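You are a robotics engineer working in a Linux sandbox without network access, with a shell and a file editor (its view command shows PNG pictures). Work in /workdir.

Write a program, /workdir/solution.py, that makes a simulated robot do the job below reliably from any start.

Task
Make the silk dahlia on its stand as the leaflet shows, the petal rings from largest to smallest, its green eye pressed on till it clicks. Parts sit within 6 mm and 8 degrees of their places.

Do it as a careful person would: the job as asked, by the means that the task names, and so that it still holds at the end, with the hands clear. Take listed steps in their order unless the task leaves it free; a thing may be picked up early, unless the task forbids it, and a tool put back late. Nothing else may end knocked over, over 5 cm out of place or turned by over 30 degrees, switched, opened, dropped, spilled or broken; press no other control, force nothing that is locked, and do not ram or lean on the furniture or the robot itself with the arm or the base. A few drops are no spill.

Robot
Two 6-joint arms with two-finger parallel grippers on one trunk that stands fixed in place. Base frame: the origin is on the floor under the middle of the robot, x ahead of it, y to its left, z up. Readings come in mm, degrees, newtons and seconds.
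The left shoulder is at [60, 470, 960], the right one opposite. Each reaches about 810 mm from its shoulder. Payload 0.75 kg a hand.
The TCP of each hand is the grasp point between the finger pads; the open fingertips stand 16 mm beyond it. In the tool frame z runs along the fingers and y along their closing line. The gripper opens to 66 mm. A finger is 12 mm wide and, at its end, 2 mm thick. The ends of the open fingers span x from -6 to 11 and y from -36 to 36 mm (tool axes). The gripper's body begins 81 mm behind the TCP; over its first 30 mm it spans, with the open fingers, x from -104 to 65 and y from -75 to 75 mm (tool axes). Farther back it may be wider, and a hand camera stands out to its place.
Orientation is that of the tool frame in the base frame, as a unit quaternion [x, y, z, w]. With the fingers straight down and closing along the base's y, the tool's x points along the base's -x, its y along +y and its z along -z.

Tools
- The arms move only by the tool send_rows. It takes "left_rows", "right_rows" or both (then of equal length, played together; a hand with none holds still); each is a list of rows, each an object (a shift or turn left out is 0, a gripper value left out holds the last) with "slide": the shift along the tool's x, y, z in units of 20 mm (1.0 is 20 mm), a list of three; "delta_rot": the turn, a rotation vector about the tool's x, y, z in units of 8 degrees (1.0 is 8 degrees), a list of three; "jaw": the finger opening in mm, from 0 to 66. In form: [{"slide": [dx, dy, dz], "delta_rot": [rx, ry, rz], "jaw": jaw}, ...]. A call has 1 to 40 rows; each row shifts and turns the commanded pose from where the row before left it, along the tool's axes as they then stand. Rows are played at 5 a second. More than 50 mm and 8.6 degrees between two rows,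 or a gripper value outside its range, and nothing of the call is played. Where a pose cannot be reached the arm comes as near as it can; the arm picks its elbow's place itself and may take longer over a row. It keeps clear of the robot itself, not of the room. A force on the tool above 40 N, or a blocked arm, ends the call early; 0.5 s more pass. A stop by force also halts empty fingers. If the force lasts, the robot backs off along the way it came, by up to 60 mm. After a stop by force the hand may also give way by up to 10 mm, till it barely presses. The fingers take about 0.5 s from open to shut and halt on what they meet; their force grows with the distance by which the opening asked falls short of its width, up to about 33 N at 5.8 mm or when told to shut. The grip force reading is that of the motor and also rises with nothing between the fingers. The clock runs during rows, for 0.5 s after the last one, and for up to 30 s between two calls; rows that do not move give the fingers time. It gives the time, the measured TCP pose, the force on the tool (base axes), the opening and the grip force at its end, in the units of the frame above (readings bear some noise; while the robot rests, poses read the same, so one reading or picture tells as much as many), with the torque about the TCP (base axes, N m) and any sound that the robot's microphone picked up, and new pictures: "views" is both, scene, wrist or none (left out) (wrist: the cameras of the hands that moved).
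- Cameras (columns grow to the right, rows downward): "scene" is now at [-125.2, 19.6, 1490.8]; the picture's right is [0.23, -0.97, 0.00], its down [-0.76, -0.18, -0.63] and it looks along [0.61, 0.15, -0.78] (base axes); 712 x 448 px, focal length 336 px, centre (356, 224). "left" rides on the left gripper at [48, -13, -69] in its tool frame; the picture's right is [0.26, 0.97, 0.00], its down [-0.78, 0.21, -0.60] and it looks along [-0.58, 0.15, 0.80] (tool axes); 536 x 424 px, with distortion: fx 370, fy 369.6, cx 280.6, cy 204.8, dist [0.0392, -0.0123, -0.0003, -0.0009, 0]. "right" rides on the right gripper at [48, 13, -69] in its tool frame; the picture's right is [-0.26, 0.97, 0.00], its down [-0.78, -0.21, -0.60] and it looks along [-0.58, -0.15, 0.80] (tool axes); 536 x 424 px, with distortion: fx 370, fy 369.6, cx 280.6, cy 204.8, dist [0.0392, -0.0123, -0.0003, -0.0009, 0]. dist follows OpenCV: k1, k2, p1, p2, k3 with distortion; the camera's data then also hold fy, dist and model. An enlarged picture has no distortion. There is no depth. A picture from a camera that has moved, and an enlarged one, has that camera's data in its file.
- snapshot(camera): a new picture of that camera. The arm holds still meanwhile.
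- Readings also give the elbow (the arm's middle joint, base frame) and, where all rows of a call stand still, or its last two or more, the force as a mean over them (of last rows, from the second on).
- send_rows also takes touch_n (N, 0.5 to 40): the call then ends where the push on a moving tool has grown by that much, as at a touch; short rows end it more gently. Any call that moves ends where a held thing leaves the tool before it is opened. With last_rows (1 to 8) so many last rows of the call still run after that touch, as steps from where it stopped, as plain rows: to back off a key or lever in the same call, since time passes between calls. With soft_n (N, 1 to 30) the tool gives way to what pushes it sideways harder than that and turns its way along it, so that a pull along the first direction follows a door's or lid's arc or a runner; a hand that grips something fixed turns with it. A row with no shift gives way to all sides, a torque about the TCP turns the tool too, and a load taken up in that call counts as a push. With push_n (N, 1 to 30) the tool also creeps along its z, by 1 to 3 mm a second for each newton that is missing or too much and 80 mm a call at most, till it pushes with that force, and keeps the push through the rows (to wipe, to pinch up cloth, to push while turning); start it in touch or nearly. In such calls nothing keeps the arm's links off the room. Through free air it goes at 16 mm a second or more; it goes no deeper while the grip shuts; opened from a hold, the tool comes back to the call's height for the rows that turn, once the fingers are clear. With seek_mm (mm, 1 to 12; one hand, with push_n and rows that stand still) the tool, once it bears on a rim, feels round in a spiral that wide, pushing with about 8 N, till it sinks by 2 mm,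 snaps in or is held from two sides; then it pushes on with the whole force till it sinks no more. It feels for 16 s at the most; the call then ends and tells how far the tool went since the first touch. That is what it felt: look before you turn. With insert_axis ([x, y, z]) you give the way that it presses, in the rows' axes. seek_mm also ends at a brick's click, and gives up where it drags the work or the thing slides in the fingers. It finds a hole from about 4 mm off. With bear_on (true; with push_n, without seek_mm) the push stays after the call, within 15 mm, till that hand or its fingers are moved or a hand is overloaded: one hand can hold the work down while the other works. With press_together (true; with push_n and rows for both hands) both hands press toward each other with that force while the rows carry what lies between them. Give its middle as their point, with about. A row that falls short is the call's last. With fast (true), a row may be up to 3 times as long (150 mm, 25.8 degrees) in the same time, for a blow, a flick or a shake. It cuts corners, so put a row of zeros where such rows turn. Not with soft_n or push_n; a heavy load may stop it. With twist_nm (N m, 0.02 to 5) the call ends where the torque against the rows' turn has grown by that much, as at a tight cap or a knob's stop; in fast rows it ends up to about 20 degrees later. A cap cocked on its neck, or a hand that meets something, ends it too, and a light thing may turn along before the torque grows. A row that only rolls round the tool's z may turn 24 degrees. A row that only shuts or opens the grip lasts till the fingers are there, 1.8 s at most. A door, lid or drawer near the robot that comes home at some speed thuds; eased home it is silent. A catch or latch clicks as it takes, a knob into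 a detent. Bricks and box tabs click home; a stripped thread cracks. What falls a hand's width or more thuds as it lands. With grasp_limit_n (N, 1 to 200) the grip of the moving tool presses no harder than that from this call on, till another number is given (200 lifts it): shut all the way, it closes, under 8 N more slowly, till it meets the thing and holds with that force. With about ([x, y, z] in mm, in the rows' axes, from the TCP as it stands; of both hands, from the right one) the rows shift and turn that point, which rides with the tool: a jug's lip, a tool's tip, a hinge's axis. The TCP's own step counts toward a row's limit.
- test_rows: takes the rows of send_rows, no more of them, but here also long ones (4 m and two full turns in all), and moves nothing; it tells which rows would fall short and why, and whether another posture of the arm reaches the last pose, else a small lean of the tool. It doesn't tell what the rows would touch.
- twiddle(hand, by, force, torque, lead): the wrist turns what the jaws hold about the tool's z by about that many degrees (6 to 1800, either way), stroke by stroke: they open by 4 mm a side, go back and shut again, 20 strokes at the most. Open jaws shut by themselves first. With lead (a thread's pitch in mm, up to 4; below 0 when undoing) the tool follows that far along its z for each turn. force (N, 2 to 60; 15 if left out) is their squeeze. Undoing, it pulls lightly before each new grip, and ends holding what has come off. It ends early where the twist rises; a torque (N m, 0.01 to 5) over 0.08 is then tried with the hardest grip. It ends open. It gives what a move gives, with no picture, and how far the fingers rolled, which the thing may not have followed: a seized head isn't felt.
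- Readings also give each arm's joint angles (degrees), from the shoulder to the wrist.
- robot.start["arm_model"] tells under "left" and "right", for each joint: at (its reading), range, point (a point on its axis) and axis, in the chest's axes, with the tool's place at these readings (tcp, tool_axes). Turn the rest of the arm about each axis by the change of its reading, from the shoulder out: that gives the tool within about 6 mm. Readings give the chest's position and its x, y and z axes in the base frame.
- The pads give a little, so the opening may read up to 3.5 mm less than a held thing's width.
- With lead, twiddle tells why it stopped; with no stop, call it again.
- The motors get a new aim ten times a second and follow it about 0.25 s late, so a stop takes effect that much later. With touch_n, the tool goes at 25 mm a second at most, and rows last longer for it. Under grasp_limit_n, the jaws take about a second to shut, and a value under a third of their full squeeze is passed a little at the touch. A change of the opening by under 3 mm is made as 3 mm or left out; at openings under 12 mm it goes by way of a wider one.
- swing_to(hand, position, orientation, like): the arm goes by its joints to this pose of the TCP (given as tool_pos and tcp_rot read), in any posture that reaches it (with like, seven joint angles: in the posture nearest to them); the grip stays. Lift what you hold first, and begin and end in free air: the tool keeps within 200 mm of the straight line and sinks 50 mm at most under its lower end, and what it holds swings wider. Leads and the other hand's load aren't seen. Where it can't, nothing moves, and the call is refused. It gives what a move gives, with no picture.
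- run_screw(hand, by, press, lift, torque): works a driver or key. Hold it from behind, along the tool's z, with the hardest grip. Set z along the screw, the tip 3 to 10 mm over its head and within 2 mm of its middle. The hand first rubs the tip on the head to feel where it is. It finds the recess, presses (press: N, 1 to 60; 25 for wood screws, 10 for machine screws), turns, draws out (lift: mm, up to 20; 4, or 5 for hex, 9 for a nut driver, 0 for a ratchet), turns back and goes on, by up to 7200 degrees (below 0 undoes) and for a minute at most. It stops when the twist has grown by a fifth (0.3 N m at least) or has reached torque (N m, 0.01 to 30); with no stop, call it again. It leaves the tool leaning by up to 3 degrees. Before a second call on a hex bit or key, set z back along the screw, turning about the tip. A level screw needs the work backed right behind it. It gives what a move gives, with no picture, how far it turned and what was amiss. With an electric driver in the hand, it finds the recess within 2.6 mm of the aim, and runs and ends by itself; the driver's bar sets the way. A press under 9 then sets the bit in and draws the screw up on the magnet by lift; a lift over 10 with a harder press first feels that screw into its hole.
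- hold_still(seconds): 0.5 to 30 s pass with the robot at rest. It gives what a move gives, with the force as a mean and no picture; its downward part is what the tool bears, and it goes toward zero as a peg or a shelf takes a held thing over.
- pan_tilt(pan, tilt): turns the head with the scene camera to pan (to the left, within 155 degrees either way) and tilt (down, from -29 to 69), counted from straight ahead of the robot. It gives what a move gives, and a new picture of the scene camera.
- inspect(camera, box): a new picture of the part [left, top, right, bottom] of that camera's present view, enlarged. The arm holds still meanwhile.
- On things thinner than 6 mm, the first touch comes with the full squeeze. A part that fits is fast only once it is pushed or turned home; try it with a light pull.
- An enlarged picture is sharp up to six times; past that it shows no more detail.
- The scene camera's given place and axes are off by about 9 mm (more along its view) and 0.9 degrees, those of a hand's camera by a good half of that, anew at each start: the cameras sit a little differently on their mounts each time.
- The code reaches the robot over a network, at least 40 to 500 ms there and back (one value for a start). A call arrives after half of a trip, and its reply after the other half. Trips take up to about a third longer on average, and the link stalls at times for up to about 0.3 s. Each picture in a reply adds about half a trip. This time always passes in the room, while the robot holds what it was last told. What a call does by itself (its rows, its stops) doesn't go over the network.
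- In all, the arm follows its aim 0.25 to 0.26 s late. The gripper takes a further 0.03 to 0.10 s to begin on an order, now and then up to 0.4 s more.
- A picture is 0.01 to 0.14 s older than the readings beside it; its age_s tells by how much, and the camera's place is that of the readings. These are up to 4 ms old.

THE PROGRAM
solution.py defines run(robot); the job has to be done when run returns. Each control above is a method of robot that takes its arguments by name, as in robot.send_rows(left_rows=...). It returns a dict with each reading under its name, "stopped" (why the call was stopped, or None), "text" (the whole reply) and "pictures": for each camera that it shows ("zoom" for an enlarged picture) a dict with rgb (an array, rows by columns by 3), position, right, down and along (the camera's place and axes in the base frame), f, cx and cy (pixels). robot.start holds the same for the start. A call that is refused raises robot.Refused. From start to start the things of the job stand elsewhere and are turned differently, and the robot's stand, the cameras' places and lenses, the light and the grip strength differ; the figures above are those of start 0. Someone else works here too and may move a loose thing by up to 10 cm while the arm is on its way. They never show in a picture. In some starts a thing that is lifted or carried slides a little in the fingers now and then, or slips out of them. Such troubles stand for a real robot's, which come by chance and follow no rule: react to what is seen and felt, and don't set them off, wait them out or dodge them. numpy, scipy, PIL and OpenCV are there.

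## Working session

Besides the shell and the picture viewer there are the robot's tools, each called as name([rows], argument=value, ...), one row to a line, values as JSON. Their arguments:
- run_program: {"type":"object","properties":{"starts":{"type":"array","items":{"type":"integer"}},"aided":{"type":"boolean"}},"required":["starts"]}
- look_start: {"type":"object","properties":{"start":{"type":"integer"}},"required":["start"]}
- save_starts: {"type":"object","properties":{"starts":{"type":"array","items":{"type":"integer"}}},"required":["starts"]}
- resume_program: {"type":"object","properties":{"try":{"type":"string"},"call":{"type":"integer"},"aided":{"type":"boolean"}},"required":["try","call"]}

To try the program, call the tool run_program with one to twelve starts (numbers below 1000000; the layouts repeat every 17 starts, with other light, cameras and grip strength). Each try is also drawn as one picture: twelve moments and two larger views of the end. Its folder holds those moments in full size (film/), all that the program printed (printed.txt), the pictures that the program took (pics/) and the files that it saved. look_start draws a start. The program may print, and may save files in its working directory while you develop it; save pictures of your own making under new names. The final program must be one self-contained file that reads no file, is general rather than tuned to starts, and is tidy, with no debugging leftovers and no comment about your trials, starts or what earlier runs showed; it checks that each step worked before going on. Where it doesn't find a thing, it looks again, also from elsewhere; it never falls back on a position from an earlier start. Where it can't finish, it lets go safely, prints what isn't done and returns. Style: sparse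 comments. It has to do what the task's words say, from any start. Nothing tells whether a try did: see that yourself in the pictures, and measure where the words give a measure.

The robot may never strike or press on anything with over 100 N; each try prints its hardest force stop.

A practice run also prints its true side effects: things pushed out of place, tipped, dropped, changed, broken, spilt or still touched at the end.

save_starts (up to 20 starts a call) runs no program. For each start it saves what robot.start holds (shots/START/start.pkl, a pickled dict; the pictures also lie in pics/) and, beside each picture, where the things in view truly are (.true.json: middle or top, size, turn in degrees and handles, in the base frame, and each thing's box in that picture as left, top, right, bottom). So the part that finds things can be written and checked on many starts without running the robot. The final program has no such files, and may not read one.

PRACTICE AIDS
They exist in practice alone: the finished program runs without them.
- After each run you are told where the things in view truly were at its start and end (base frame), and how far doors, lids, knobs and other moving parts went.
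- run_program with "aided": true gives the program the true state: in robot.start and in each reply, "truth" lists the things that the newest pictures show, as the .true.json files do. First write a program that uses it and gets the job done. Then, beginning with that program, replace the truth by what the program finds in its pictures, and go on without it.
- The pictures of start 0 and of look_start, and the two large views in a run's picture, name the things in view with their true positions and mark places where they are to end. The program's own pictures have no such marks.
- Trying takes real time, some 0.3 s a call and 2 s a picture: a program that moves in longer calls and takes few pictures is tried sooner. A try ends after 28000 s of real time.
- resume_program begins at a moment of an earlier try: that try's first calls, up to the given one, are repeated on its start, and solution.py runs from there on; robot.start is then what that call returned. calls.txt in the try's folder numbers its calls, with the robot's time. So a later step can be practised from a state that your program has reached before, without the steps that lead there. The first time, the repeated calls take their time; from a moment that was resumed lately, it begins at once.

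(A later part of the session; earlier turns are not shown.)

```bash
cd /workdir && sed -n 236,500p src/g_job.py
```

```text
                found = outline_planes(hand.look(part.place, 50 + part.length / 2), part.colour, part.place)
                planes += [found] * (len(found) > 5)
        if len(planes) > 1:
            top, axis, off = fit_outline(np.vstack(planes), PROFILES[part.colour], part.place)
            note('outline', len(planes), top, axis, 'off %.2f' % off)
            if off < 0.4 + part.length / 100:
                return top, axis
        part.ruled_out.append(part.place)
        raise Trouble(f"the {part.name} is not where it was seen")

    def calibrate(self, hand):
        """Learn the arm's and its camera's errors by looking at one hub from many postures."""
        hand.forget()
        self.need(self.stem)
        near = sorted((part for part in self.parts[2:9] if part.place is not None),
                      key=lambda part: abs(norm(part.place[:2] - hand.shoulder[:2]) - 470))
        if not near:
            raise Trouble("no petal ring is to be seen")
        part = near[self.tries % min(len(near), 3)]
        spot, biases, misses = part.place, [], 0
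        for q in viewing_poses(hand, spot, self.posts(), 11):
            self.go(hand, q, jaw=60, rest=3)
            poses, mark = self.hub(hand, part, spot, UP, 35 if hand.sightings else 55 + 5 * self.tries, 45)
            biases.append(hand.view.bias)
            misses = 0 if mark > 0.6 else misses + 1
            if misses == 3:
                break
            if not misses:
                spot, scatter = hand.fit_errors(poses[0][0])
        note('calibrated', hand.hand, part.name, len(hand.sightings), hand.zero, 'scatter %.2f' % scatter if hand.sightings else '')
        if len(hand.sightings) < 8 or scatter > 1.0:
            raise Trouble(f"the {part.name} did not serve to calibrate the {hand.hand} arm")
        hand.bias = np.median(biases, 0)
        self.go(hand, PARK + [0, 0, 0, 0, -15, 0])
        hand.find_fingertips()

    def align(self):
        """Both arms see the stand's hole; their distances to it tell what their waists are off by."""
        self.search(lambda: self.stand is not None)
        if self.stand is None:
            raise Trouble("the stand is not to be seen")
        seen = [self.measure(hand, "stand's hole", self.stand, 48 + 4 * self.tries) for hand in self.hands]
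        if norm(self.measure(self.hands[0], "stand's hole", seen[0], 6) - seen[0]) > 4:
            raise Trouble("the stand has moved")
        ways = np.array([np.cross(UP, point - hand.shoulder)[:2] for point, hand in zip(seen, self.hands)])
        turns = np.degrees(np.linalg.solve((ways * [[1], [-1]]).T, (seen[1] - seen[0])[:2]))
        note('waists', turns, seen[0][2], seen[1][2])
        if np.abs(turns).max() > 4.5 or max(abs(point[2] - STAND_TOP) for point in seen) > 12:
            raise Trouble("the arms disagree about the stand")
        for hand, by, point in zip(self.hands, turns, seen):
            hand.correct(hand.zero + [by, 0, 0, 0, 0, 0], UP * (STAND_TOP - point[2]))
        hole = np.r_[seen[1][:2] + ways[1] * np.radians(turns[1]), STAND_TOP]
        self.head.correct(self.stand, hole)
        self.stand, self.aligned = hole, True
        self.survey()

    def take_stem(self, hand):
        tip = self.stem.place
        self.face(hand, tip, 150, (50, 35, 62)[self.tries % 3])
        tip = self.sight_level(hand, "stem's tip", tip, 30 + 5 * self.tries)
        self.block, self.stem.place = tip - UP * 146, None
        point = hand.tip - [0, 0, 3]
        R = self.stance(hand, [tip - UP * 22, tip + UP * 40], point, leanings(UP, [44])[0])
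        self.stem.place = tip
        self.go(hand, hand.ik(tip + UP * 23 - R @ point, R), jaw=60, rest=2)
        tip = self.sight_level(hand, "stem's tip", tip, 16)
        grip = tip - UP * 22
        hand.move(grip + UP * 16 - R @ point, R, 10, jaw=24)
        hand.lower(grip, point, [10, 6, 3, 1, 0, 0])
        note('stem', hand.at(point) - grip)
        self.lift_stem(hand, tip, UP)

    def take_lying_stem(self, hand):
        tip, axis = self.outline(hand, self.stem)
        tip[2] = max(tip[2], TABLE + 2.5)
        grip, point = tip - axis * 24, hand.tip - [0, 0, 1]
        R, leans = leanings(axis, range(52, 69, 4))
        R = self.stance(hand, [grip, grip + UP * 40], point, R, 60 * np.abs(R[:, 2, 1]) + np.abs(leans - 60) / 2)
        self.go(hand, hand.ik(grip + UP * 45 - R @ point, R), jaw=30)
        hand.move(grip + UP * 20 - R @ point, R, 8)
        hand.reach_for(grip - UP * 2, point, 12, -UP)
        note('lying stem', hand.at(point) - grip, hand.force, 'lean', angle(-R[:, 2], axis))
        hand.unload()
        self.lift_stem(hand, tip, axis)

    def lift_stem(self, hand, tip, axis):
        hand.grip(0, grasp_limit_n=200)
        hand.load, self.stem.place, self.stem_taken = self.stem, None, True
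        hand.held = (tip - hand.p) @ hand.R, unit(axis @ hand.R * [1, 0, 1])
        self.stem_in_hand(hand)
        hand.move(hand.p + UP * 55, step=8, rest=2)

    def stem_in_hand(self, hand):
        tip, axis = hand.held
        if not 2 < hand.width < 7:
            raise Trouble("the stem is not in the fingers")
        tip = hand.R.T @ (self.sight(hand, "stem's tip", hand.at(tip), 9, hand.R @ axis)[1] - hand.p)
        note('stem in hand', tip, hand.width)
        hand.held = tip, axis
        return tip - axis * STEM_LENGTH

    def find_foot(self, hand):
        """The fingers hide the stem's foot from their own camera, so the other hand looks at it from two sides."""
        other, posts = self.other(hand), self.posts() + shadow(hand)
        point, R = other.before_camera(280), leanings(UP, range(55, 81, 5))[0]
        q, cost = rate_poses(other, self.stand + UP * 25 - R @ point, R, posts, OPEN_FINGERS)
        sights = unit(across(R @ (point - other.seat[0]), UP))
        skew = 10 / (1.02 - (sights @ sights.T) ** 2)
        tip, axis = hand.held
        low, rods = hand.at(tip - axis * (STEM_LENGTH - 25)), {}
        for _ in range(7):
            costs = cost + (skew[min(rods)] if rods else (cost + skew).min(1) + norm(q - other.q) / 200)
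            k = np.argmin(costs)
            if len(rods) == 2 or np.isinf(costs[k]):
                break
            other.follow(route(other, q[k], posts, OPEN_FINGERS), jaw=60, rest=2)
            with contextlib.suppress(Trouble):
                spot = self.sight_level(other, "stand's hole", self.stand, 12) + low - self.stand
                rods[k] = find_rod(other.look(spot, 32), spot)
            cost[sights @ sights[k] > 0.99] = np.inf
        if len(rods) < 2:
            raise Trouble("the stem's foot is not to be seen over the stand's hole")
        offsets, sides = zip(*rods.values())
        shift = np.linalg.lstsq(sides, offsets, rcond=None)[0]
        note('foot', shift, 'angle %.0f' % angle(*sides))
        hand.held = tip, unit((hand.at(tip) - low - shift) @ hand.R)
        return tip - hand.held[1] * STEM_LENGTH

    def plant_stem(self, hand):
        axis, end = hand.held[1], self.stem_in_hand(hand)
        R = self.stance(hand, [self.stand + UP * 40, self.stand - UP * 35], end, leanings(UP, [lean_of(axis)])[0])
        R = turn_onto(R @ axis, UP) @ R
        self.go(hand, hand.ik(self.stand + UP * 35 - R @ end, R), rest=2)
        for _ in range(8):
            guess, end = self.stem_in_hand(hand), self.find_foot(hand)
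            R = turn_onto(hand.R @ hand.held[1], UP) @ hand.R
            hand.move(self.stand + UP * 18 - R @ end, R, 6)
            if norm(end - guess) < 3:
                hand.lower(self.stand, end, [13, 9, 6, 4])
                hand.hover(self.stand, end, 3, 0.7)
                if hand.sink(self.stand, end, 4):
                    hand.lower(self.stand, end, [-9, -15, -21, -26, -30], within=0.9)
                note('planted', hand.at(end) - self.stand, hand.force)
                if (hand.at(end) - self.stand)[2] < -22:
                    break
                note('MISS')
                hand.move(hand.p + UP * (self.stand[2] + 20 - hand.at(end)[2]), step=8)
        else:
            raise Trouble("the stem doesn't go into the stand")
        hand.release(60)
        self.tip = self.stand + UP * TIP_HEIGHT
        hand.move(hand.p + UP * 45)

    def set_stem(self):
        hand = max(self.hands, key=lambda hand: hand.load is self.stem)
        if self.tip is None:
            if hand.load is None:
                hand = self.need(self.stem)
                (self.take_stem if self.stem.place[2] > STAND_TOP else self.take_lying_stem)(hand)
            self.plant_stem(hand)
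        other = self.other(hand)
        tip = self.measure(hand, "stem's tip", self.tip, 10, 130)
        note('tip', tip - self.stand)
        if abs(tip[2] - self.stand[2] - TIP_HEIGHT) > 4:
            raise Trouble("the stem is not down in the stand")
        other.correct(other.zero, tip - self.measure(other, "stem's tip", tip, 9, 130))
        self.tip = tip
        self.loose.remove(self.stem)

    def hub(self, hand, part, spot, axis, spread, tilt):
        """Two poses (top, axis) of a part that one picture leaves open, and a mark up to 1."""
        if part is self.eye:
            return self.eye_pose(hand, spot, axis, spread, tilt)
        if spread > 6:
            stem = [] if self.tip is None else [(*self.tip[:2], 6, self.tip[2])]
            poses, _ = find_bore(hand.look(spot, spread + 8), spot, axis, 3.0, part.face, spread, tilt, stem)
            spot, axis, tilt = *poses[0], 14
        return find_bore(hand.look(spot, 10), spot, axis, 3.0, part.face, 6, tilt)

    def eye_pose(self, hand, top, axis, spread, tilt):
        middle = top - 7 * axis
        if spread > 6:
            middle = find_eye(hand.look(middle, spread + 10), middle, [axis], spread, 20)[0]
        view = hand.look(middle, 15)
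        axes = axes_round(axis, 14) if tilt < 30 else [UP, *circle(0, UP, 1, 12)]
        middle, axis, share = find_eye(view, middle, axes, 6, 10)
        if tilt >= 30 and abs(axis[2]) > 0.7:
            up = axis * np.sign(axis[2])
            axis = -up if find_bore(view, middle + 7 * up, up, 2.7, 7.4, 5, 14)[1] > 0.6 else up
            middle, axis, share = find_eye(view, middle, [axis], 4, 10)
        return [(middle + 7 * axis, axis)] * 2, share

    def locate(self, hand, part):
        """The top and axis of a loose part, from two views that agree."""
        spot, found, ways = part.place, [], [UP, *unit(UP + circle(0, UP, 0.53, 6))]
        while ways:
            try:
                self.face(hand, spot, 150 if found else 180, axis=ways.pop(0))
            except Trouble:
                continue
            poses, mark = self.hub(hand, part, spot, UP, 12 if found else 40, 56)
            note('   view', poses[0][0] - part.place, 'tilt %.0f %.0f mark %.2f' % (angle(poses[0][1], UP), angle(poses[1][1], UP), mark))
            if mark < 0.5:
                continue
            sight = unit(hand.view.eye - poses[0][0])
            for (top, axis), (earlier, earlier_sight) in sorted(((a, b) for a in poses for b in found),
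                                                                key=lambda pair: angle(pair[0][1], pair[1][0][1])):
                if angle(sight, earlier_sight) > 12 and angle(axis, earlier[1]) < 9 and norm(top - earlier[0]) < 6:
                    axis = unit(axis + earlier[1])
                    return top, UP * np.sign(axis[2]) if abs(axis[2]) > 0.997 else axis
            found += [(pose, sight) for pose in poses]
            spot = poses[0][0] - (7 * (poses[0][1] - UP) if part is self.eye else 0)
            ways.sort(key=lambda way: min(angle(way, pose[1]) for pose in poses) + norm(way - heading(hand.q[0] + 180)) * 10)
        part.ruled_out.append(part.place)
        raise Trouble(f"the {part.name} is not where it was seen")

    def over_stem(self, part):
        return [self.tip + UP * (part.length - part.depth + height) for height in (40, -12)]

    def placing_costs(self, hand, part):
        R, leans = leanings(UP, part.leans)
        return R, self.rate(hand, self.over_stem(part), part.grip_point(hand), R) + np.abs(leans - min(40, leans[0] - 5)) / 6

    def can_place(self, hand, part):
        return part is self.stem or np.isfinite(self.placing_costs(hand, part)[1].min())

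    def sight_tip(self, hand):
        self.tip = self.sight_level(hand, "stem's tip", self.tip, 25 if self.tries > 1 else 9)

    def find_tip(self, hand, part):
        """Measure the stem's tip from the posture in which the part is to go on."""
        R, costs = self.placing_costs(hand, part)
        R = R[np.argmin(costs)]
        self.go(hand, hand.ik(self.over_stem(part)[0] - R @ part.grip_point(hand), R), jaw=60, rest=2)
        self.sight_tip(hand)

    def askew(self, leaves):
        """The cost of leaves that don't point like those on the stem, as the leaflet has them."""
        off = 0.0 if self.leaves is None else 90 - np.abs(angle(leaves, self.leaves) - 90)
        return np.where(off > 7, np.inf if self.tries < 3 else off, off ** 2 / 12)

    def choose_grasp(self, hand, part, grip, axis, way):
        """Tool axes from which the part can be both taken and put on, else just taken, to be set down better."""
        point, R = part.grip_point(hand), leanings(axis, part.leans)[0]
        placing, costs = self.placing_costs(hand, part)
        costs = costs.reshape(len(part.leans), 1, -1)
        if part.colour == "leaf":
            part.leaves = find_leaves(hand.look(grip, 55), grip + axis * part.depth, axis)
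            held = (part.leaves @ R).reshape(len(part.leans), -1, 3)
            costs = costs + self.askew(np.einsum("lpij,lgj->lgpi", placing.reshape(len(held), -1, 3, 3), held))
        costs = np.broadcast_to(np.minimum(costs.min(2), 55), (len(costs), len(R) // len(costs))).ravel()
        if part in (self.crown, self.eye):
            turning = leanings(axis, [-138, -135, -100, -90, 90, 100, 135, 138])[0]
            R, costs = np.vstack([R, turning]), np.r_[costs, np.full(len(turning), 60)]
        fingers = grip + np.einsum("nij,kj->nki", R, finger_cloud(part.jaw) + hand.tip - point)
        gap = np.minimum(gap_to(fingers, self.posts() + self.others(part)), fingers[..., 2] - TABLE + 9).min(1)
        costs = costs + (np.maximum(12 - gap, 0) / 3) ** 2
        if part is self.eye or axis[2] < 0.5:
            costs = costs + np.maximum(grip[2] - 6 - fingers[..., 2].min(1), 0) ** 2
        for closing in part.tried:
            costs = costs + 8 * np.abs(R[:, :, 1] @ closing) ** 8
        R = self.stance(hand, [grip, grip - way * 40], point, R, costs)
        part.tried.append(R[:, 1])
        return R
```

```bash
cd /workdir && cat src/d_find.py src/c_view.py
```

```text
RAYS = 192
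STEM_LENGTH, KNOB, TIP_HEIGHT = 178.0, 122.0, 143.5  # the knob counts down from the tip, the tip up from the stand
STEM_TIP = ((1, 0), (2.46, 3.5), (2.46, 8))
PROFILES = {"yellow": ((10.9, -4.9), (14.9, -2.8), (14.9, -1.6), (8.7, 8.8)),
            "green": ((1, 0), (2.5, 3.5), (6.4, KNOB), (6.4, KNOB + 11), (2.5, STEM_LENGTH))}
EYE_PROFILE = ((3, 0.3), (6.2, 1.4), (8, 3.7), (8, 13.4), (7.4, 14))


def edge_field(view, scale):
    """Edge directions as doubled angles, with strong edges counting no more than clear ones."""
    small = cv2.resize(view.rgb, None, fx=scale, fy=scale, interpolation=cv2.INTER_AREA)
    small = cv2.GaussianBlur(np.log(small + 25), (0, 0), 0.6)
    gx, gy = (cv2.Sobel(small, cv2.CV_32F, *d) / 8 for d in ((1, 0), (0, 1)))
    field = np.dstack([(gx * gx - gy * gy).sum(2), (2 * gx * gy).sum(2)])
    return field / (norm(field)[..., None] + 0.03 ** 2)


def candidates(view, guess, axes, shape, detail, spread, sizes=(0.92, 1, 1.08), count=5):
    """Places and axes near the guess at which a shape fits the edges best; detail is in mm."""
    scale = min(1.0, 1 / view.scale(guess) / detail)
    field = edge_field(view, scale)
    middle = view.project(guess)
    best, which, tried = np.full(field.shape[:2], -9, np.float32), np.zeros(field.shape[:2], int), []
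    for axis in axes:
        pixels, normals = line_outline(view, shape(view, guess, axis))
        doubled = np.stack([normals[:, 0] ** 2 - normals[:, 1] ** 2, 2 * normals[:, 0] * normals[:, 1]], 1)
        for size in sizes:
            cells = np.round((pixels - middle)[:, ::-1] * scale * size).astype(int)
            half = np.abs(cells).max()
            kernel = np.zeros((2 * half + 1, 2 * half + 1, 2), np.float32)
            np.add.at(kernel, tuple(cells.T + half), doubled / len(cells))
            score = sum(cv2.filter2D(field[..., k], -1, kernel[..., k], borderType=cv2.BORDER_CONSTANT) for k in (0, 1))
            which[score > best] = len(tried)
            best = np.maximum(best, score)
            tried.append((axis, size))
    rows, columns = np.nonzero((best == ndimage.maximum_filter(best, 7)) & (best > 0.12))
    pixels = (np.stack([columns, rows], 1) + 0.5) / scale
    near = np.nonzero(norm(pixels - middle) < spread * view.scale(guess))[0]
    found = []
    for i in near[np.argsort(-best[rows[near], columns[near]])][:count]:
        axis, size = tried[which[rows[i], columns[i]]]
        found.append((view.eye + view.ray(pixels[i]) * view.depth(guess) / size, axis))
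    return found


def axes_round(axis, most):
    """Directions that cover a cone about the axis."""
    u, v = cross_axes(axis)
    found = [axis]
    for tilt in np.arange(14, most + 1, 14):
        for a in np.linspace(0, 2 * np.pi, int(tilt / 2.4), endpoint=False):
            found.append(turn((u * np.cos(a) + v * np.sin(a)) * tilt) @ axis)
    return found


def circle_poses(view, pixels, radius):
    """The two (centre, axis) of a circle of this radius that is seen through these pixels."""
    ahead = unit(view.ray(pixels.mean(0)))
    frame = np.array([*cross_axes(ahead), ahead])
    local = view.ray(pixels) @ frame.T
    x, y = (local[:, :2] / local[:, 2:]).T
    a, b, c, d, e = np.linalg.lstsq(np.stack([x * x, 2 * x * y, y * y, 2 * x, 2 * y], 1), np.ones(len(x)), rcond=None)[0]
    (low, mid, high), vectors = np.linalg.eigh([[a, b, d], [b, c, e], [d, e, -1]])
    if not low < 0 < mid:
        return []
    along, aside = vectors[:, 0] * np.sign(vectors[2, 0]) @ frame, vectors[:, 2] @ frame
    s, c = np.sqrt((high - mid) / (high - low)), np.sqrt((mid - low) / (high - low))
    return [(view.eye + radius * (k * low * s * aside + high * c * along) / np.sqrt(-low * high), -k * s * aside - c * along)
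            for k in (-1, 1)]


def first_edges(view, centre, axis, start, end):
    """Going from one radius of a plain face to another, the radius at which its colour first changes, all round."""
    radii = np.linspace(start, end, int(abs(end - start) * view.scale(centre) * 2) + 8)
    strip = view.colours(view.project(centre + circle(0, axis, 1, RAYS)[:, None] * radii[:, None]))
    slope = norm(np.gradient(ndimage.gaussian_filter(strip, (1.5, 1.5, 0), mode=("wrap", "nearest", "nearest")), axis=1))
    most, grain = slope.max(1, keepdims=True), np.median(slope[:, :len(radii) // 4])
    ridge = (slope == ndimage.maximum_filter1d(slope, 9, 1)) & (slope > np.clip(3 * grain + 0.12, 0.03 * most, 0.7 * most))
    peak = ridge[:, 1:-1].argmax(1) + 1
    a, b, c = (slope[np.arange(RAYS), peak + k] for k in (-1, 0, 1))
    found = start + (peak + 0.5 * (a - c) / np.minimum(a - 2 * b + c, -1e-9)) * (radii[1] - start)
    return np.where(ridge[:, 1:-1].any(1), found, 0)


def rounded(radii, width):
    """The radii of the ellipse that most of these lie on."""
    a = np.arange(RAYS) * 2 * np.pi / RAYS
    waves = np.stack([np.ones(RAYS), np.cos(a), np.sin(a), np.cos(2 * a), np.sin(2 * a)], 1)
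    spacings = np.array([[0, 2, 4, 6, 8], [0, 1.25, 2.5, 3.75, 5], [0, 1, 2, 5, 6.5], [0, 1.5, 3.3, 4.8, 7.3]]) * RAYS / 10
    picks = (np.arange(RAYS)[:, None, None] + spacings.astype(int)).reshape(-1, 5) % RAYS
    fits = np.linalg.solve(waves[picks], radii[picks][..., None])[..., 0] @ waves.T
    fit = fits[np.argmax(np.sum((radii > 0) / (1 + ((fits - radii) / width) ** 2), 1))]
    for _ in range(4):
        weight = 1 / (1 + ((fit - radii) / width) ** 2)
        fit = waves @ np.linalg.lstsq(waves * weight[:, None], radii * weight, rcond=None)[0]
    return fit


def fit_bore(view, centre, axis, bore, face):
    """Both poses of a bore's rim in a flat, plain face, and a mark up to 1."""
    for _ in range(3):
        pixel = 1 / view.scale(centre)
        found = first_edges(view, centre, axis, bore + 1.9, bore - 1.3)
        radii = rounded(found, 0.7 * pixel)
        rim = view.project(centre + circle(0, axis, 1, RAYS) * radii[:, None])
        poses = circle_poses(view, rim, bore) if np.abs(radii - bore).max() < 2.2 else []
        if not poses:
            return [(centre, axis)] * 2, 0.0
        poses.sort(key=lambda pose: -pose[1] @ axis)
        centre, axis = poses[0]
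    outer = first_edges(view, centre, axis, (bore + face) / 2, face + 1.2)
    return poses, np.mean(np.abs(found - radii) < pixel) * min(1, 0.4 + np.mean(np.abs(outer - face) < 0.3 + pixel))


def find_bore(view, guess, axis, bore, face, spread, tilt, posts=()):
    def shape(view, top, axis):
        return np.vstack([circle_lines(top, axis, radius, 96) for radius in (bore, face)])

    best = [(guess, axis)] * 2, 0.0
    found = candidates(view, guess, axes_round(axis, tilt), shape, bore / 5, spread)
    for centre, start in [*found, (guess, axis), *((centre, axis) for centre, _ in found)]:
        poses, mark = fit_bore(view, centre, start, bore, face)
        if mark > best[1] and 0.8 < view.depth(poses[0][0]) / view.depth(guess) < 1.25 and gap_to(poses[0][0], posts) > 0:
            best = sorted(poses, key=lambda pose: -pose[1] @ axis), mark
        if best[1] > 0.85:
            break
    return best


def find_shape(view, guess, axes, shape, detail, spread, fits=None, tilt=3, count=8):
    """The best fit of a shape near the guess, as (top, axis, share); `fits` can turn a fit down."""
    best = guess, axes[0], 0.0
    for top, axis in candidates(view, guess, axes, shape, detail, spread, (0.96, 1, 1.04), count):
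        reach = max(4, int(1.5 * detail * view.scale(guess)))
        found = fit_shape([view], shape, top, axis, (reach, max(2, reach // 2), 2), (0.02 * view.depth(guess), tilt))
        if found[2] > best[2] and (fits is None or fits(view, *found[:2])):
            best = found
        if best[2] > 0.85:
            break
    return best


def tip_lines(view, top, axis):
    return np.vstack([circle_lines(top, axis, 1, 48), turned_lines(view, top, axis, STEM_TIP, 0.35, True)])


def hole_lines(view, top, axis):
    return np.vstack([circle_lines(top, axis, 4.5), circle_lines(top - 2 * axis, axis, 3.0, 32)])


def rim_lines(view, top, axis):
    return circle_lines(top, axis, 50, 96)


def eye_lines(view, middle, axis):
    return turned_lines(view, middle + 7 * axis, axis, EYE_PROFILE, 1)


def find_eye(view, middle, axes, spread, tilt):
    """Fit the eye's outline to the patch of its own hue."""
    hue, saturation, _ = cv2.split(cv2.cvtColor(view.rgb / 255, cv2.COLOR_RGB2HSV))
    rows, columns = np.indices(hue.shape)
    near = norm(np.dstack([columns, rows]) - view.project(middle)) < (spread + 4) * view.scale(middle)
    lime = near & (np.abs(hue - 74) < 17) & (saturation > 0.4)
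    if not lime.any():
        return middle, axes[0], 0.0
    patch = copy.copy(view)
    likeness = np.clip(1.6 - np.abs(hue - np.median(hue[lime])) / 11, 0, 1) * np.clip((saturation - 0.15) / 0.2, 0, 1)
    patch.rgb = np.dstack([120 * cv2.GaussianBlur(likeness, (0, 0), 1)] * 3)
    best = middle, axes[0], 0.0
    for axis in axes:
        found = find_shape(patch, middle, [axis], eye_lines, 0.8, spread, tilt=tilt, count=2)
        if found[2] > best[2] + 0.03:
            best = found
    return best


def is_green(view, top, axis):
    red, green, blue = np.median(view.colours(view.project(circle(top, axis, 0.6, 16))), 0)
    return green > 0.97 * red and 0.36 * green < blue < 0.9 * green


FEATURES = {"stem's tip": (tip_lines, 0.14, 0.66, is_green),
            "stand's hole": (hole_lines, 0.6, 0.42, None)}


def greenness(colours):
    red, green, blue = np.moveaxis(colours, -1, 0)
    return (green - np.maximum(red, blue)) / (red + green + blue + 10)


def find_rod(view, guess):
    """How far the stem lies to the side of the guess, and that side's direction."""
    side, offsets = unit(np.cross(UP, guess - view.eye)), np.arange(-30, 30, 0.1)
    strip = guess + side * offsets[:, None] + UP * np.arange(-10, 11)[:, None, None]
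    green = greenness(view.colours(view.project(strip)).mean(0))
    labels, count = ndimage.label(green > 0.6 * np.percentile(green, 30) + 0.4 * green.max())
    runs = [offsets[labels == label] for label in range(1, count + 1)]
    middles = [run.mean() for run in runs if 3.5 < np.ptp(run) < 15]
    if not middles or green.max() < 0.03:
        raise Trouble("the stem's foot is not to be seen")
    return min(middles, key=abs), side


def find_leaves(view, top, axis):
    """The direction of a collar's leaves."""
    ways = circle(0, axis, 1, 360)
    green = greenness(view.colours(view.project(top - axis * 14 + ways[:, None] * np.arange(22, 50, 2)[:, None]))) > 0.02
    return ways[np.argmax(ndimage.gaussian_filter1d(green.mean(1).reshape(2, -1).sum(0), 15, mode="wrap"))]


def petal_span(view, top, axis):
    """The width of a pink ring; the gaps between its petals make it some 8 mm less than its size."""
    radii = np.arange(15, 85)
    pixels = view.project(top + circle(0, axis, 1, 96)[:, None] * radii[:, None])
    red, green, blue = np.moveaxis(view.colours(pixels), -1, 0)
    pink = (red + blue - 2 * green) / (red + green + blue + 10)
    ends = np.argmax(pink < 0.6 * np.percentile(pink[:, 5], 25), 1)
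    seen = view.shows(pixels[np.arange(96), ends]) & (ends > 0)
    return 2 * np.percentile(radii[ends[seen]], 65) if seen.any() else 2 * radii[-1]


def outline_planes(view, colour, guess):
    """Planes through the camera that touch the patch of this colour nearest the guess, as outward normal and offset."""
    hue, saturation, _ = cv2.split(cv2.cvtColor(view.rgb / 255, cv2.COLOR_RGB2HSV))
    low, high, least = {"yellow": (28, 58, 0.74), "green": (56, 150, 0.25)}[colour]
    mask = ndimage.binary_opening((hue > low) & (hue < high) & (saturation > least))
    labels = ndimage.label(ndimage.binary_dilation(mask, iterations=4))[0] * mask
    rows, columns = np.nonzero(mask & (np.bincount(labels.ravel())[labels] > 100 * view.scale(guess) ** 2))
    if not len(rows):
        return np.zeros((0, 4))
    pixels = np.stack([columns, rows], 1).astype(np.float32) + 0.5
    nearest = np.argmin(norm(pixels - view.project(guess)))
    hull = cv2.convexHull(pixels[labels[rows, columns] == labels[rows[nearest], columns[nearest]]])[:, 0]
    normals = unit(np.cross(view.ray(np.roll(hull, -1, 0)), view.ray(hull)))
    return np.c_[normals, normals @ view.eye][view.shows(hull) & np.roll(view.shows(hull), -1)]


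def fit_outline(planes, profile, guess):
    """The top and axis of a turned shape that touches the planes, and how far off them it is."""
    def misses(x):
        along = planes[:, :3] @ unit(x[3:])
        reach = np.max([radius * np.sqrt(1 - along ** 2) - depth * along for radius, depth in profile], 0)
        return np.r_[planes[:, :3] @ x[:3] + reach - planes[:, 3], norm(x[3:]) - 1, (x[:3] - guess) / 300]

    fits = [least_squares(misses, np.r_[guess + axis * profile[-1][1] / 2, axis], loss="soft_l1", f_scale=0.5)
            for axis in (UP, -UP, *circle(0, UP, 1, 6))]
    best = min(fits, key=lambda fit: fit.cost)
    return best.x[:3], unit(best.x[3:]), np.median(np.abs(best.fun))


def likely_axis(seen, sight, before, noise, square):
    """A tilt hardly shows from straight ahead: weigh what is seen against what was known. Pads hold a cylinder square."""
    lean, side = np.radians(np.meshgrid(lean_of(before) + np.arange(-60, 60.1, 0.5), np.arange(-40, 40.1, 0.5)))
    axes = np.stack([np.sin(lean) * np.cos(side), np.sin(side), -np.cos(lean) * np.cos(side)], -1).reshape(-1, 3)
    flat = across(np.vstack([seen, axes]), sight)
    squash = (flat[:, :, None] * flat[:, None]).reshape(-1, 9) / 2
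    cost = (norm(squash[1:] - squash[0]) / noise) ** 2 + 3 * np.log1p((angle(axes, before) / 2.5) ** 2)
    return axes[np.argmin(cost + 4 * square * np.log1p((axes[:, 1] / 0.025) ** 2))]


def crossing(rays):
    """The point nearest to rays given as (start, direction), and its greatest distance from one."""
    blocks = [np.eye(3) - np.outer(unit(way), unit(way)) for _, way in rays]
    point = np.linalg.solve(sum(blocks), sum(block @ start for block, (start, _) in zip(blocks, rays)))
    return point, max(norm(block @ (point - start)) for block, (start, _) in zip(blocks, rays))


class Camera:
    """A pinhole camera."""

    def __init__(self, eye, axes, f, middle, size):
        self.eye, self.axes, self.f = np.array(eye, float), np.array(axes, float), f
        self.middle, self.size = np.array(middle), np.array(size)

    def depth(self, points):
        return (points - self.eye) @ self.axes[2]

    def scale(self, point):
        """Pixels a millimetre."""
        return self.f / self.depth(point)

    def project(self, points):
        local = (np.asarray(points) - self.eye) @ self.axes.T
        return self.middle + self.f * local[..., :2] / local[..., 2:]

    def ray(self, pixels):
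        local = (np.asarray(pixels) - self.middle) / self.f
        return local @ self.axes[:2] + self.axes[2]

    def on_plane(self, pixels, point, normal=UP):
        ray = self.ray(pixels)
        return self.eye + ray * ((point - self.eye) @ normal / (ray @ normal))[..., None]

    def shows(self, pixels):
        return ((pixels > 1) & (pixels < self.size - 1)).all(-1)

    def box(self, points, border=0.0):
        """The box round these points, for an enlarged picture."""
        points = np.atleast_2d(points)
        pixels, border = self.project(points), border * self.scale(points.mean(0))
        low, high = pixels.min(0) - border, pixels.max(0) + border
        half = np.clip(((high - low) / self.size).max(), 1 / 6, 1) * self.size / 2
        middle = np.clip((low + high) / 2, half, self.size - half)
        return np.r_[middle - half, middle + half].tolist()


class View(Camera):
    """A picture with its camera."""

    def __init__(self, pic):
        rgb = pic["rgb"]
        super().__init__(pic["position"], [pic["right"], pic["down"], pic["along"]], pic["f"],
                         [pic["cx"], pic["cy"]], rgb.shape[1::-1])
        self.rgb = cv2.GaussianBlur(rgb.astype(np.float32), (0, 0), 0.8)

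    def colours(self, pixels):
        grid = (pixels - 0.5).astype(np.float32).reshape(len(pixels), -1, 2)
        found = cv2.remap(self.rgb, grid, None, cv2.INTER_LINEAR, borderMode=cv2.BORDER_REPLICATE)
        return found.reshape(pixels.shape[:-1] + (3,))

    def edges(self, pixels, normals, reach):
        """Offset and strength of the sharpest colour step along each normal."""
        steps = np.arange(-reach - 1, reach + 1.01, 0.5)
        strip = self.colours(pixels[:, None] + normals[:, None] * steps[:, None])
        slope = norm(strip[:, 4:] - strip[:, :-4]) / 2
        peak = np.clip(slope.argmax(1), 1, slope.shape[1] - 2)
        a, b, c = (slope[np.arange(len(peak)), peak + k] for k in (-1, 0, 1))
        offset = steps[peak + 2] + 0.25 * np.clip((a - c) / np.minimum(a - 2 * b + c, -1e-6), -2, 2)
        return offset, b * ((b >= a) & (b >= c) & self.shows(pixels))


def circle(centre, axis, radius, count=48):
    u, v = cross_axes(axis)
    a = np.arange(count)[:, None] * 2 * np.pi / count
    return centre + radius * (u * np.cos(a) + v * np.sin(a))


def line_outline(view, lines):
    a, b = view.project(lines[:, 0]), view.project(lines[:, 1])
    return (a + b) / 2, unit(b - a)[:, ::-1] * [1, -1]


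def circle_lines(centre, axis, radius, count=48):
    points = circle(centre, axis, radius, count)
    return np.stack([points, np.roll(points, -1, 0)], 1)


def hull_lines(view, corners, closed, step):
    """A convex shape's outline in short pieces, without the edges between corners from `closed` on."""
    pixels = view.project(corners)
    hull = cv2.convexHull(pixels.astype(np.float32), returnPoints=False).ravel()
    lines = []
    for a, b in zip(hull, np.roll(hull, -1)):
        if min(a, b) < closed:
            count = int(norm(pixels[a] - pixels[b]) / view.scale(corners[a]) / step) + 1
            points = np.linspace(corners[a], corners[b], count + 1)
            lines += zip(points[:-1], points[1:])
    return np.array(lines)


def turned_lines(view, top, axis, profile, step, open_end=False):
    """The outline of a convex turned shape, given as (radius, depth below its top)."""
    corners = np.vstack([circle(top - axis * depth, axis, radius) for radius, depth in profile])
    return hull_lines(view, corners, len(corners) - 48 * open_end, step)


def fit_shape(views, shape, top, axis, reaches, doubt=(10, 5)):
    """Shift and tilt shape(view, top, axis) onto the edges; also gives the share of it that lies on one.

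    The doubt about the given pose is in mm and degrees."""
    first = top, axis
    for reach in reaches:
        marks = []
        for view in views:
            lines = shape(view, top, axis)
            pixels, normals = line_outline(view, lines)
            offset, strength = view.edges(pixels, normals, reach)
            good = strength > 1.0
            found = pixels + normals * offset[:, None]
            marks.append((view, lines.mean(1)[good] - top, found[good], normals[good], len(good)))
        sides = np.array(cross_axes(axis))

        def misses(x):
            R = turn(x[3:] @ sides)
            return np.concatenate([np.sum((view.project(top + x[:3] + points @ R.T) - pixels) * normals, 1)
                                   for view, points, pixels, normals, _ in marks])

        def errors(x):
            miss = misses(x) / max(0.6, reach / 6)
            return np.r_[np.sign(miss) * np.sqrt(np.log1p(miss ** 2)), (top + x[:3] - first[0]) / doubt[0],
                         np.degrees(turn(x[3:] @ sides) @ axis - first[1]) / doubt[1]]

        x = least_squares(errors, np.zeros(5), max_nfev=15, xtol=1e-4, ftol=1e-4).x
        share = np.sum(np.abs(misses(x)) < 1.3) / sum(mark[4] for mark in marks)
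        top, axis = top + x[:3], turn(x[3:] @ sides) @ axis
    return top, axis, share
```

```bash
cd /workdir && cat src/f_table.py src/e_hand.py
```

```text
PINE = np.array([170, 142, 106])
LEAFLET = ((-205, 0), (205, 0)), ((-200, 95), (200, 95)), ((-210, 0), (-210, 130)), ((210, 0), (210, 130))


def blurred(image, width):
    return cv2.GaussianBlur(image.astype(np.float32), (0, 0), width, borderType=cv2.BORDER_REPLICATE)


def room(mask):
    """The distance from each pixel to the nearest one outside the mask."""
    return cv2.distanceTransform(mask.astype(np.uint8), cv2.DIST_L2, 5)


def peaks(score, least, apart):
    """Pixels of the score's peaks, the highest first."""
    rows, columns = np.nonzero((score > least) & (score == ndimage.maximum_filter(score, apart)))
    found = []
    for k in np.argsort(-score[rows, columns])[:200]:
        if all(norm(pixel - [columns[k], rows[k]]) > apart / 2 for pixel in found):
            found.append(np.array([columns[k], rows[k]], float))
    return found


def match(image, shape, reach, turns, step=2):
    """How much more of the image lies inside shape(u, v) than round it, and at which turn most so."""
    small = cv2.resize(image.astype(np.float32), None, fx=1 / step, fy=1 / step, interpolation=cv2.INTER_AREA)
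    y, x = np.mgrid[-reach // step:reach // step + 1, -reach // step:reach // step + 1] * step
    scores = []
    for c, s, _ in heading(turns):
        inside, outside = shape(x * c + y * s, y * c - x * s)
        scores.append(cv2.filter2D(small, -1, np.float32(inside / inside.sum() - outside / outside.sum())))
    size, best = image.shape[::-1], np.float32(turns)[np.argmax(scores, 0)]
    return cv2.resize(np.max(scores, 0), size), cv2.resize(best, size, interpolation=cv2.INTER_NEAREST)


def collar_shape(u, v):
    leaves = np.hypot((np.abs(u) - 34) / 27, v / 15)
    return (leaves < 0.9) | (np.hypot(u, v) < 6), (leaves > 1.2) & (leaves < 1.5) & (np.abs(u) > 10)


def rod_shape(u, v):
    return (np.abs(u) < 88) & (np.abs(v) < 2.5), (np.abs(u) < 88) & (np.abs(np.abs(v) - 11) < 3)


class Table(View):
    """Pictures from one place, joined to a view straight down with a pixel to the millimetre of the table."""

    def __init__(self, views):
        eye, corner = views[0].eye, np.array(AREA)[::-1, 0]
        Camera.__init__(self, eye, [[0, 1, 0], [1, 0, 0], -UP], eye[2] - TABLE, eye[1::-1] - corner, np.ptp(AREA, 1)[::-1])
        self.pixels = np.dstack(np.indices(self.size[::-1])[::-1]) + 0.5
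        self.points = self.place(self.pixels, TABLE)
        total, weights = 0.0, 1e-6
        for view in views:
            pixels = view.project(self.points)
            weight = np.clip(np.minimum(pixels, view.size - pixels).min(-1), 0, 20) * (view.depth(self.points) > 0)
            total, weights = total + view.colours(pixels) * weight[..., None], weights + weight
        self.open = weights > 2
        rgb = total / weights[..., None]
        self.rgb = blurred(rgb * PINE / np.median(rgb[self.open], 0), 0.7)
        hue, self.saturation, self.value = cv2.split(cv2.cvtColor(self.rgb / 255, cv2.COLOR_RGB2HSV))
        self.hue = (hue + 90) % 360 - 90

    def place(self, pixels, z):
        return self.on_plane(pixels, UP * z)

    def coloured(self, low, high, saturation):
        return self.open & (self.hue > low) & (self.hue < high) & (self.saturation > saturation)

    def outline(self, points):
        mask = np.zeros(self.open.shape, np.uint8)
        return cv2.fillConvexPoly(mask, cv2.convexHull(self.project(points).astype(np.int32)), 1) > 0

    def covered(self, posts):
        """What lies in or behind these posts."""
        mask = np.zeros(self.open.shape, bool)
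        for x, y, radius, top in posts:
            mask |= self.outline(np.vstack([circle([x, y, z], UP, radius) for z in (TABLE, min(top, self.eye[2] - 60))]))
        return mask

    def top(self):
        """What lies behind the table's front edge."""
        wood = blurred(self.coloured(20, 55, 0.2) & (self.value > 0.36), 4) > 0.8
        right, left = np.median(wood.argmax(0).reshape(2, -1), 1)
        return self.pixels[..., 1] > right + (left - right) * (2 * self.pixels[..., 0] / self.size[0] - 0.5) + 12

    def leaflet(self):
        """Posts along the leaflet, which leans back by 30 degrees; found by its edges and its lowest rule."""
        field, best = edge_field(self, 0.25), (0.1, [])
        feet = np.stack(np.meshgrid(np.arange(590, 850, 4), np.arange(-240, 241, 4), TABLE), -1).reshape(-1, 1, 3)
        for back, size in itertools.product(heading(np.arange(-18, 19, 2)), (0.97, 1, 1.03)):
            sheet, scores = np.array([np.cross(UP, back), back / 2 + UP * 0.866]) * size, []
            for line in LEAFLET:
                pixels = self.project(feet + np.linspace(*line, 24) @ sheet)
                dx, dy = unit(pixels[:, -1] - pixels[:, 0]).T
                found = cv2.remap(field, np.float32(pixels / 4 - 0.5), None, cv2.INTER_LINEAR).mean(1)
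                scores.append(np.maximum(found[:, 0] * (dy * dy - dx * dx) - found[:, 1] * 2 * dx * dy, 0.03))
            score = np.exp(np.log(scores).mean(0))
            if score.max() > best[0]:
                best = score.max(), feet[np.argmax(score)] + back * 58 + sheet[0] * np.arange(-180, 181, 20)[:, None]
        return [(x, y, 66, 1005) for x, y, _ in best[1]]

    def stand(self, guess, spread):
        """The middle of the stand's top."""
        def is_grey(view, top, axis):
            columns, rows = np.clip(view.project(circle(top, axis, 42)), 0, view.size - 1).astype(int).T
            return np.percentile(self.saturation[rows, columns], 20) < 0.2

        top, _, share = find_shape(self, guess, [UP], rim_lines, 2, spread, is_grey, 0.1, 20)
        return self.place(self.project(top), STAND_TOP) if share > 0.3 else None

    def rods(self):
        """What is green, and what of that is thin."""
        green = self.coloured(52, 150, 0.25)
        return green, green & (room(room(green) < 5) > 7)

    def standing_stem(self):
        """The stem's tip."""
        green, thin = self.rods()
        heights = np.arange(-KNOB - 10, 11, 2)
        tips = self.place(self.pixels[thin][::2], BOARD + STEM_LENGTH)
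        pixels = np.moveaxis(self.project(tips[:, None] + UP * heights[:, None]) - 0.5, -1, 0)[::-1]
        green, thin = (ndimage.map_coordinates(np.float32(room(~mask) < 3), pixels, order=0) for mask in (green, thin))
        score = (green @ (heights < 0) + thin @ np.where((heights > -KNOB) & (heights < 0), 1, -2)) / len(heights) / 2
        return tips[np.argmax(score)] if score.max(initial=0) > 0.5 else None

    def lying_stem(self):
        """The stem's middle."""
        found = peaks(match(self.rods()[1], rod_shape, 90, np.arange(0, 180, 2.0))[0], 0.35, 100)
        return self.place(found[0], BOARD) if found else None

    def greens(self, collars, posts):
        """Pixels that may be leaf collars, and those that may be the calyx."""
        green, found = self.coloured(76, 150, 0.25) & ~self.covered(posts), []
        green = room(room(green) < 4) <= 4
        for _ in range(collars):
            score, turns = match(green, collar_shape, 80, np.arange(0, 180, 10.0))
            for pixel in peaks(score, 0.55, 60)[:1]:
                c, s, _ = heading(turns[int(pixel[1]), int(pixel[0])])
                offsets = self.pixels - pixel
                green &= np.hypot((offsets @ [c, s] / 68) ** 2, (offsets @ [-s, c] / 25) ** 2) > 1
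                found.append(pixel)
        rest = peaks(blurred(green, 12), 0.07, 45)
        return found + rest[::-1], rest

    def pinks(self):
        """The middle, width and thickest place of each pink patch; patches that touch are parted at their neck."""
        pink = ndimage.binary_fill_holes(self.coloured(-60, 10, 0.2))
        depth, labels = blurred(room(pink), 4), ndimage.label(pink)[0]
        seeds = np.array(peaks(depth, 7, 51)).reshape(-1, 2)
        cells = tuple(seeds.astype(int).T[::-1])
        found = []
        for k, label in enumerate(labels[cells]):
            pixels = self.pixels[labels == label]
            pixels = pixels[np.argmin(norm(pixels[:, None] - seeds) - depth[cells] + 1e4 * (labels[cells] != label), 1) == k]
            if len(pixels) > 300:
                points = self.place(cv2.convexHull(np.float32(pixels))[:, 0], BOARD + 18)
                points = across(points, unit(points.mean(0) - self.eye))
                found.append((pixels.mean(0), norm(points[:, None] - points).max(), seeds[k]))
        return found

    def creams(self, posts):
        """The cream ring hardly differs from the table but by the edges of its petals."""
        plain = self.open & (self.hue > 12) & (self.hue < 55) & (self.saturation < 0.62) & ~self.covered(posts)
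        light = np.log(self.value + 0.05)
        gy, gx = np.gradient(light - blurred(light, 2.5))
        strength = np.hypot(gx, gy) + 1e-6
        weight = np.clip(strength / 0.012 - 0.6, 0, 1) * (room(plain) > 7) * (self.value > 0.9 * blurred(self.value, 14))
        xx, xy, yy = (blurred(weight * a * b / strength ** 2, 11) for a, b in ((gx, gx), (gx, gy), (gy, gy)))
        score = xx + yy - np.hypot(xx - yy, 2 * xy)
        return peaks(score, 0.14, 50)[:3]

    def find(self, parts, posts):
        """Places at which each part may lie, the likeliest first; the posts are things that could pass for one."""
        collars, calyxes = self.greens(sum(part.colour == "leaf" for part in parts), posts)
        pixels = {"leaf": collars, "green": calyxes, "cream": self.creams(posts),
                  "yellow": peaks(blurred(self.coloured(30, 52, 0.68), 8), 0.15, 40),
                  "lime": peaks(blurred(room(self.coloured(52, 78, 0.5)) > 2.5, 5), 0.15, 30)}
        found = {part: pixels.get(part.colour, []) for part in parts}
        rings, pinks = [part for part in parts if part.colour == "pink"], self.pinks()
        misfit = np.array([width for _, width, _ in pinks]) - 0.965 * np.array([ring.size for ring in rings])[:, None]
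        refused = [[sum(norm(self.project(place) - pixel) < 25 for place in ring.too_small) for pixel, _, _ in pinks]
                   for ring in rings]
        cost = np.minimum(misfit ** 2, 200 + np.abs(misfit)) + 500 * np.reshape(refused, misfit.shape)
        for ring, pink in zip(*linear_sum_assignment(cost)):
            if misfit[ring, pink] > -30:
                middle, _, thickest = pinks[pink]
                found[rings[ring]] = [middle if misfit[ring, pink] < 10 else thickest]
        return {part: [np.r_[self.place(pixel, BOARD + (part.length + part.rim) * 0.6)[:2], BOARD + part.length]
                       for pixel in found[part]] for part in parts}

    def free_spots(self, hands, radius, things, posts):
        """Bare places on the table, first those well within these hands' reach and with room to work."""
        light = blurred(self.rgb[..., 1], 5)
        bare = (self.coloured(30, 64, 0.08) | self.open & (light > 0.95 * light.max())) & ~self.covered(things)
        bare &= (np.abs(self.rgb[..., 1] - light) < 0.15 * light) & (light > 0.75 * ndimage.grey_closing(light, (1, 331)))
        gap = room(np.pad(blurred(bare, 1.5) > 0.5, 1))[1:-1, 1:-1] - radius
        reach = np.max([np.abs(norm(self.points[..., :2] - hand.shoulder[:2]) - 470) for hand in hands], 0)
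        cost = np.maximum(35 - gap, 0) * 10 + reach + 10 * np.maximum(reach - 190, 0)
        room_round = np.minimum(gap_to(self.points, posts), self.points[..., 1] - AREA[1][0] - 20)
        cost += 200 * (self.points[..., 0] < 340) + np.maximum(140 - room_round, 0)
        return self.points[::25, ::25].reshape(-1, 3)[np.argsort(cost[::25, ::25].ravel())[:150]]


def finger_corners(width, side):
    """One finger, from the middle of the fingertips: its end, and a section 18 mm farther back."""
    y = width / 2 + 0.05
    corners = [(5, y, 0), (-5, y, 0), (-5, y + 1.6, 0), (5, y + 1.6, 0),
               (7.9, y + 2.05, -18), (-11.9, y + 2.05, -18), (-11.9, y + 10.85, -18), (7.9, y + 10.85, -18)]
    return np.array(corners) * [1, side, 1]


class Hand(Arm):
    """An arm with its camera."""

    def __init__(self, robot, hand):
        super().__init__(robot, hand)
        first = View(robot.start["pictures"][hand])
        self.lens = first.f, first.middle, first.size
        self.mount = np.array([47.8, -12.64 * self.side, -69.45]), Rotation.from_matrix(first.axes @ self.R).as_matrix()
        self.bias = first.eye - self.p - self.R @ self.mount[0]
        self.tip = np.array([3.3, 0.0, 17.5])
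        self.load = self.held = self.view = None
        self.forget()

    def forget(self):
        self.seat, self.sightings = self.mount, []
        self.correct(np.zeros(6))

    def release(self, jaw):
        self.unload()
        self.load = None
        self.grip(jaw)

    def parking(self):
        """Out of the way; with a load farther from the shoulder."""
        return PARK + [0, 25, -25, 0, 0, 0] if self.load else PARK

    def before_camera(self, distance):
        """A point that the camera sees just above the fingertips."""
        return self.seat[0] + unit(self.tip - self.seat[0] + [8, 0, 0]) * distance

    def load_balls(self):
        if self.load is None:
            return OPEN_FINGERS
        top, axis = self.held
        if self.load.name == "stem":
            return np.array([[*(top - axis * depth), 7] for depth in range(0, 179, 22)])
        end = top - axis * self.load.length
        return np.c_[np.vstack([circle(end, axis, self.load.size / 2 * k, 12) for k in (0.05, 0.5, 1)]), np.full(36, 3)]

    def camera(self):
        return Camera(self.p + self.R @ self.seat[0], self.seat[1] @ self.R.T, *self.lens)

    def look(self, points, border=0.0):
        box = self.camera().box(points, border)
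        view = View(self.robot.inspect(camera=self.hand, box=box)["pictures"]["zoom"])
        R = Rotation.from_matrix(view.axes.T @ self.mount[1]).as_matrix()
        view.bias = view.eye - R @ self.mount[0] - self.told[0]
        self.locate(view.eye - R @ self.mount[0], R)
        camera = self.camera()
        view.eye, view.axes, self.view = camera.eye, camera.axes, view
        return view

    def fit_errors(self, seen):
        """Fit the joints' offsets and the camera's seat to all sightings of one point; gives its place and scatter."""
        self.sightings.append((self.motors, self.view.axes @ (seen - self.view.eye)))
        motors, point = (np.array(column) for column in zip(*self.sightings))
        spread = np.array([0.01, 0.5, 0.5, 3, 2, 3, 4, 4, 5, 0.6, 0.6, 0.6, 1])
        ray, far = unit(point), norm(point) / 150

        def places(x):
            p, R = self.fk(motors + x[:6])
            axes = R @ (self.mount[1] @ turn(x[9:12])).T
            seen = p + R @ (self.mount[0] + x[6:9]) + np.einsum("nij,nj->ni", axes, point * (1 + x[12] / 100 * far[:, None]))
            return seen, axes

        def errors(x):
            seen, axes = places(x)
            miss = np.einsum("nji,nj->ni", axes, seen - x[13:])
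            return np.r_[across(miss, ray).ravel() / 0.2, np.sum(miss * ray, 1) / (0.5 * far ** 2), x[:13] / spread]

        x = np.r_[np.zeros(13), places(np.zeros(13))[0][0]]
        x = least_squares(errors, least_squares(errors, x).x, loss="soft_l1").x
        self.seat = self.mount[0] + x[6:9], self.mount[1] @ turn(x[9:12])
        self.correct(x[:6])
        return x[13:], 0.2 * np.sort(norm(errors(x)[:3 * len(point)].reshape(-1, 3)))[-2:][0]

    def find_fingertips(self):
        def finger_lines(view, tip, axis):
            return np.vstack([hull_lines(view, finger_corners(view.jaw, side) + tip, 4, 0.7) for side in (-1, 1)])

        views = []
        for jaw in (60, 16):
            self.send([], jaw, rest=4)
            ends = np.vstack([finger_corners(jaw, side)[:4] for side in (-1, 1)]) + self.tip
            view = self.look(self.p + ends @ self.R.T, 10)
            view.eye, view.axes, view.jaw = self.seat[0], self.seat[1], self.width
            views.append(view)
        self.grip(60)
        tip, _, share = fit_shape(views, finger_lines, self.tip, UP, (20, 12, 6, 3, 2), (3, 0.01))
        print('tip', self.hand, tip, share)  # dev
        if share > 0.4 and norm(tip - self.tip) < 5:
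            self.tip = tip


def viewing_poses(hand, target, posts, count):
    """Unlike postures from which the hand's camera sees the target."""
    rng = np.random.default_rng(0)
    R = np.array([leaning(UP, heading(rng.uniform(0, 360)), rng.uniform(0, 50)) for _ in range(1500)])
    R = turn(rng.normal(0, 6, (len(R), 3))) @ R
    ray = unit(unit(hand.tip - hand.seat[0]) + rng.uniform(-0.1, 0.1, (len(R), 3)) + [0.12, 0, 0.08])
    p = target - np.einsum("nij,nj->ni", R, hand.seat[0] + ray * rng.uniform(135, 210, (len(R), 1)))
    q, cost = rate_poses(hand, p, R, posts, OPEN_FINGERS)
    q = q[(cost < 2.5) & (np.einsum("nj,nj->n", R[:, 2], ray) < -0.78)]
    weighted = q * [3, 2, 1.5, 1.5, 1.5, 0.5]
    chosen = [np.argmin(norm(weighted - np.median(weighted, 0)))]
    while len(chosen) < count:
        chosen.append(np.argmax(norm(weighted[:, None] - weighted[chosen]).min(1)))
    order = [chosen.pop(0)]
    while chosen:
        order.append(chosen.pop(np.argmin(norm(q[chosen] - q[order[-1]]))))
    return q[order]


def finger_cloud(width):
    """Points along both fingers, from the middle of the fingertips."""
    corners = np.array([finger_corners(width, side) for side in (-1, 1)])
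    return np.linspace(corners[:, :4], corners[:, :4] + 2.5 * (corners[:, 4:] - corners[:, :4]), 7).reshape(-1, 3)


class Head:
    """The scene camera."""

    def __init__(self, robot):
        self.robot = robot
        self.whole = View(robot.pan_tilt(pan=0, tilt=50)["pictures"]["scene"])
        self.fix = np.eye(3)

    def camera(self):
        return Camera(self.whole.eye, self.whole.axes @ self.fix.T, self.whole.f, self.whole.middle, self.whole.size)

    def zoom(self, box):
        view = View(self.robot.inspect(camera="scene", box=[float(edge) for edge in box])["pictures"]["zoom"])
        view.axes = view.axes @ self.fix.T
        return view

    def tiles(self):
        """Enlarged pictures that cover the table."""
        pixels = self.camera().project(np.array([(x, y, TABLE) for x in AREA[0] for y in AREA[1]]))
        low, high = np.maximum(pixels.min(0), 0), np.minimum(pixels.max(0), self.whole.size)
        half = self.whole.size / 8
        spots = [np.linspace(a + h, b - h, int(np.ceil((b - a) / (1.95 * h)))) for a, b, h in zip(low, high, half)]
        return [self.zoom([x - half[0], y - half[1], x + half[0], y + half[1]]) for x in spots[0] for y in spots[1]]

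    def correct(self, seen, true):
        self.fix = turn_onto(seen - self.whole.eye, true - self.whole.eye) @ self.fix
```

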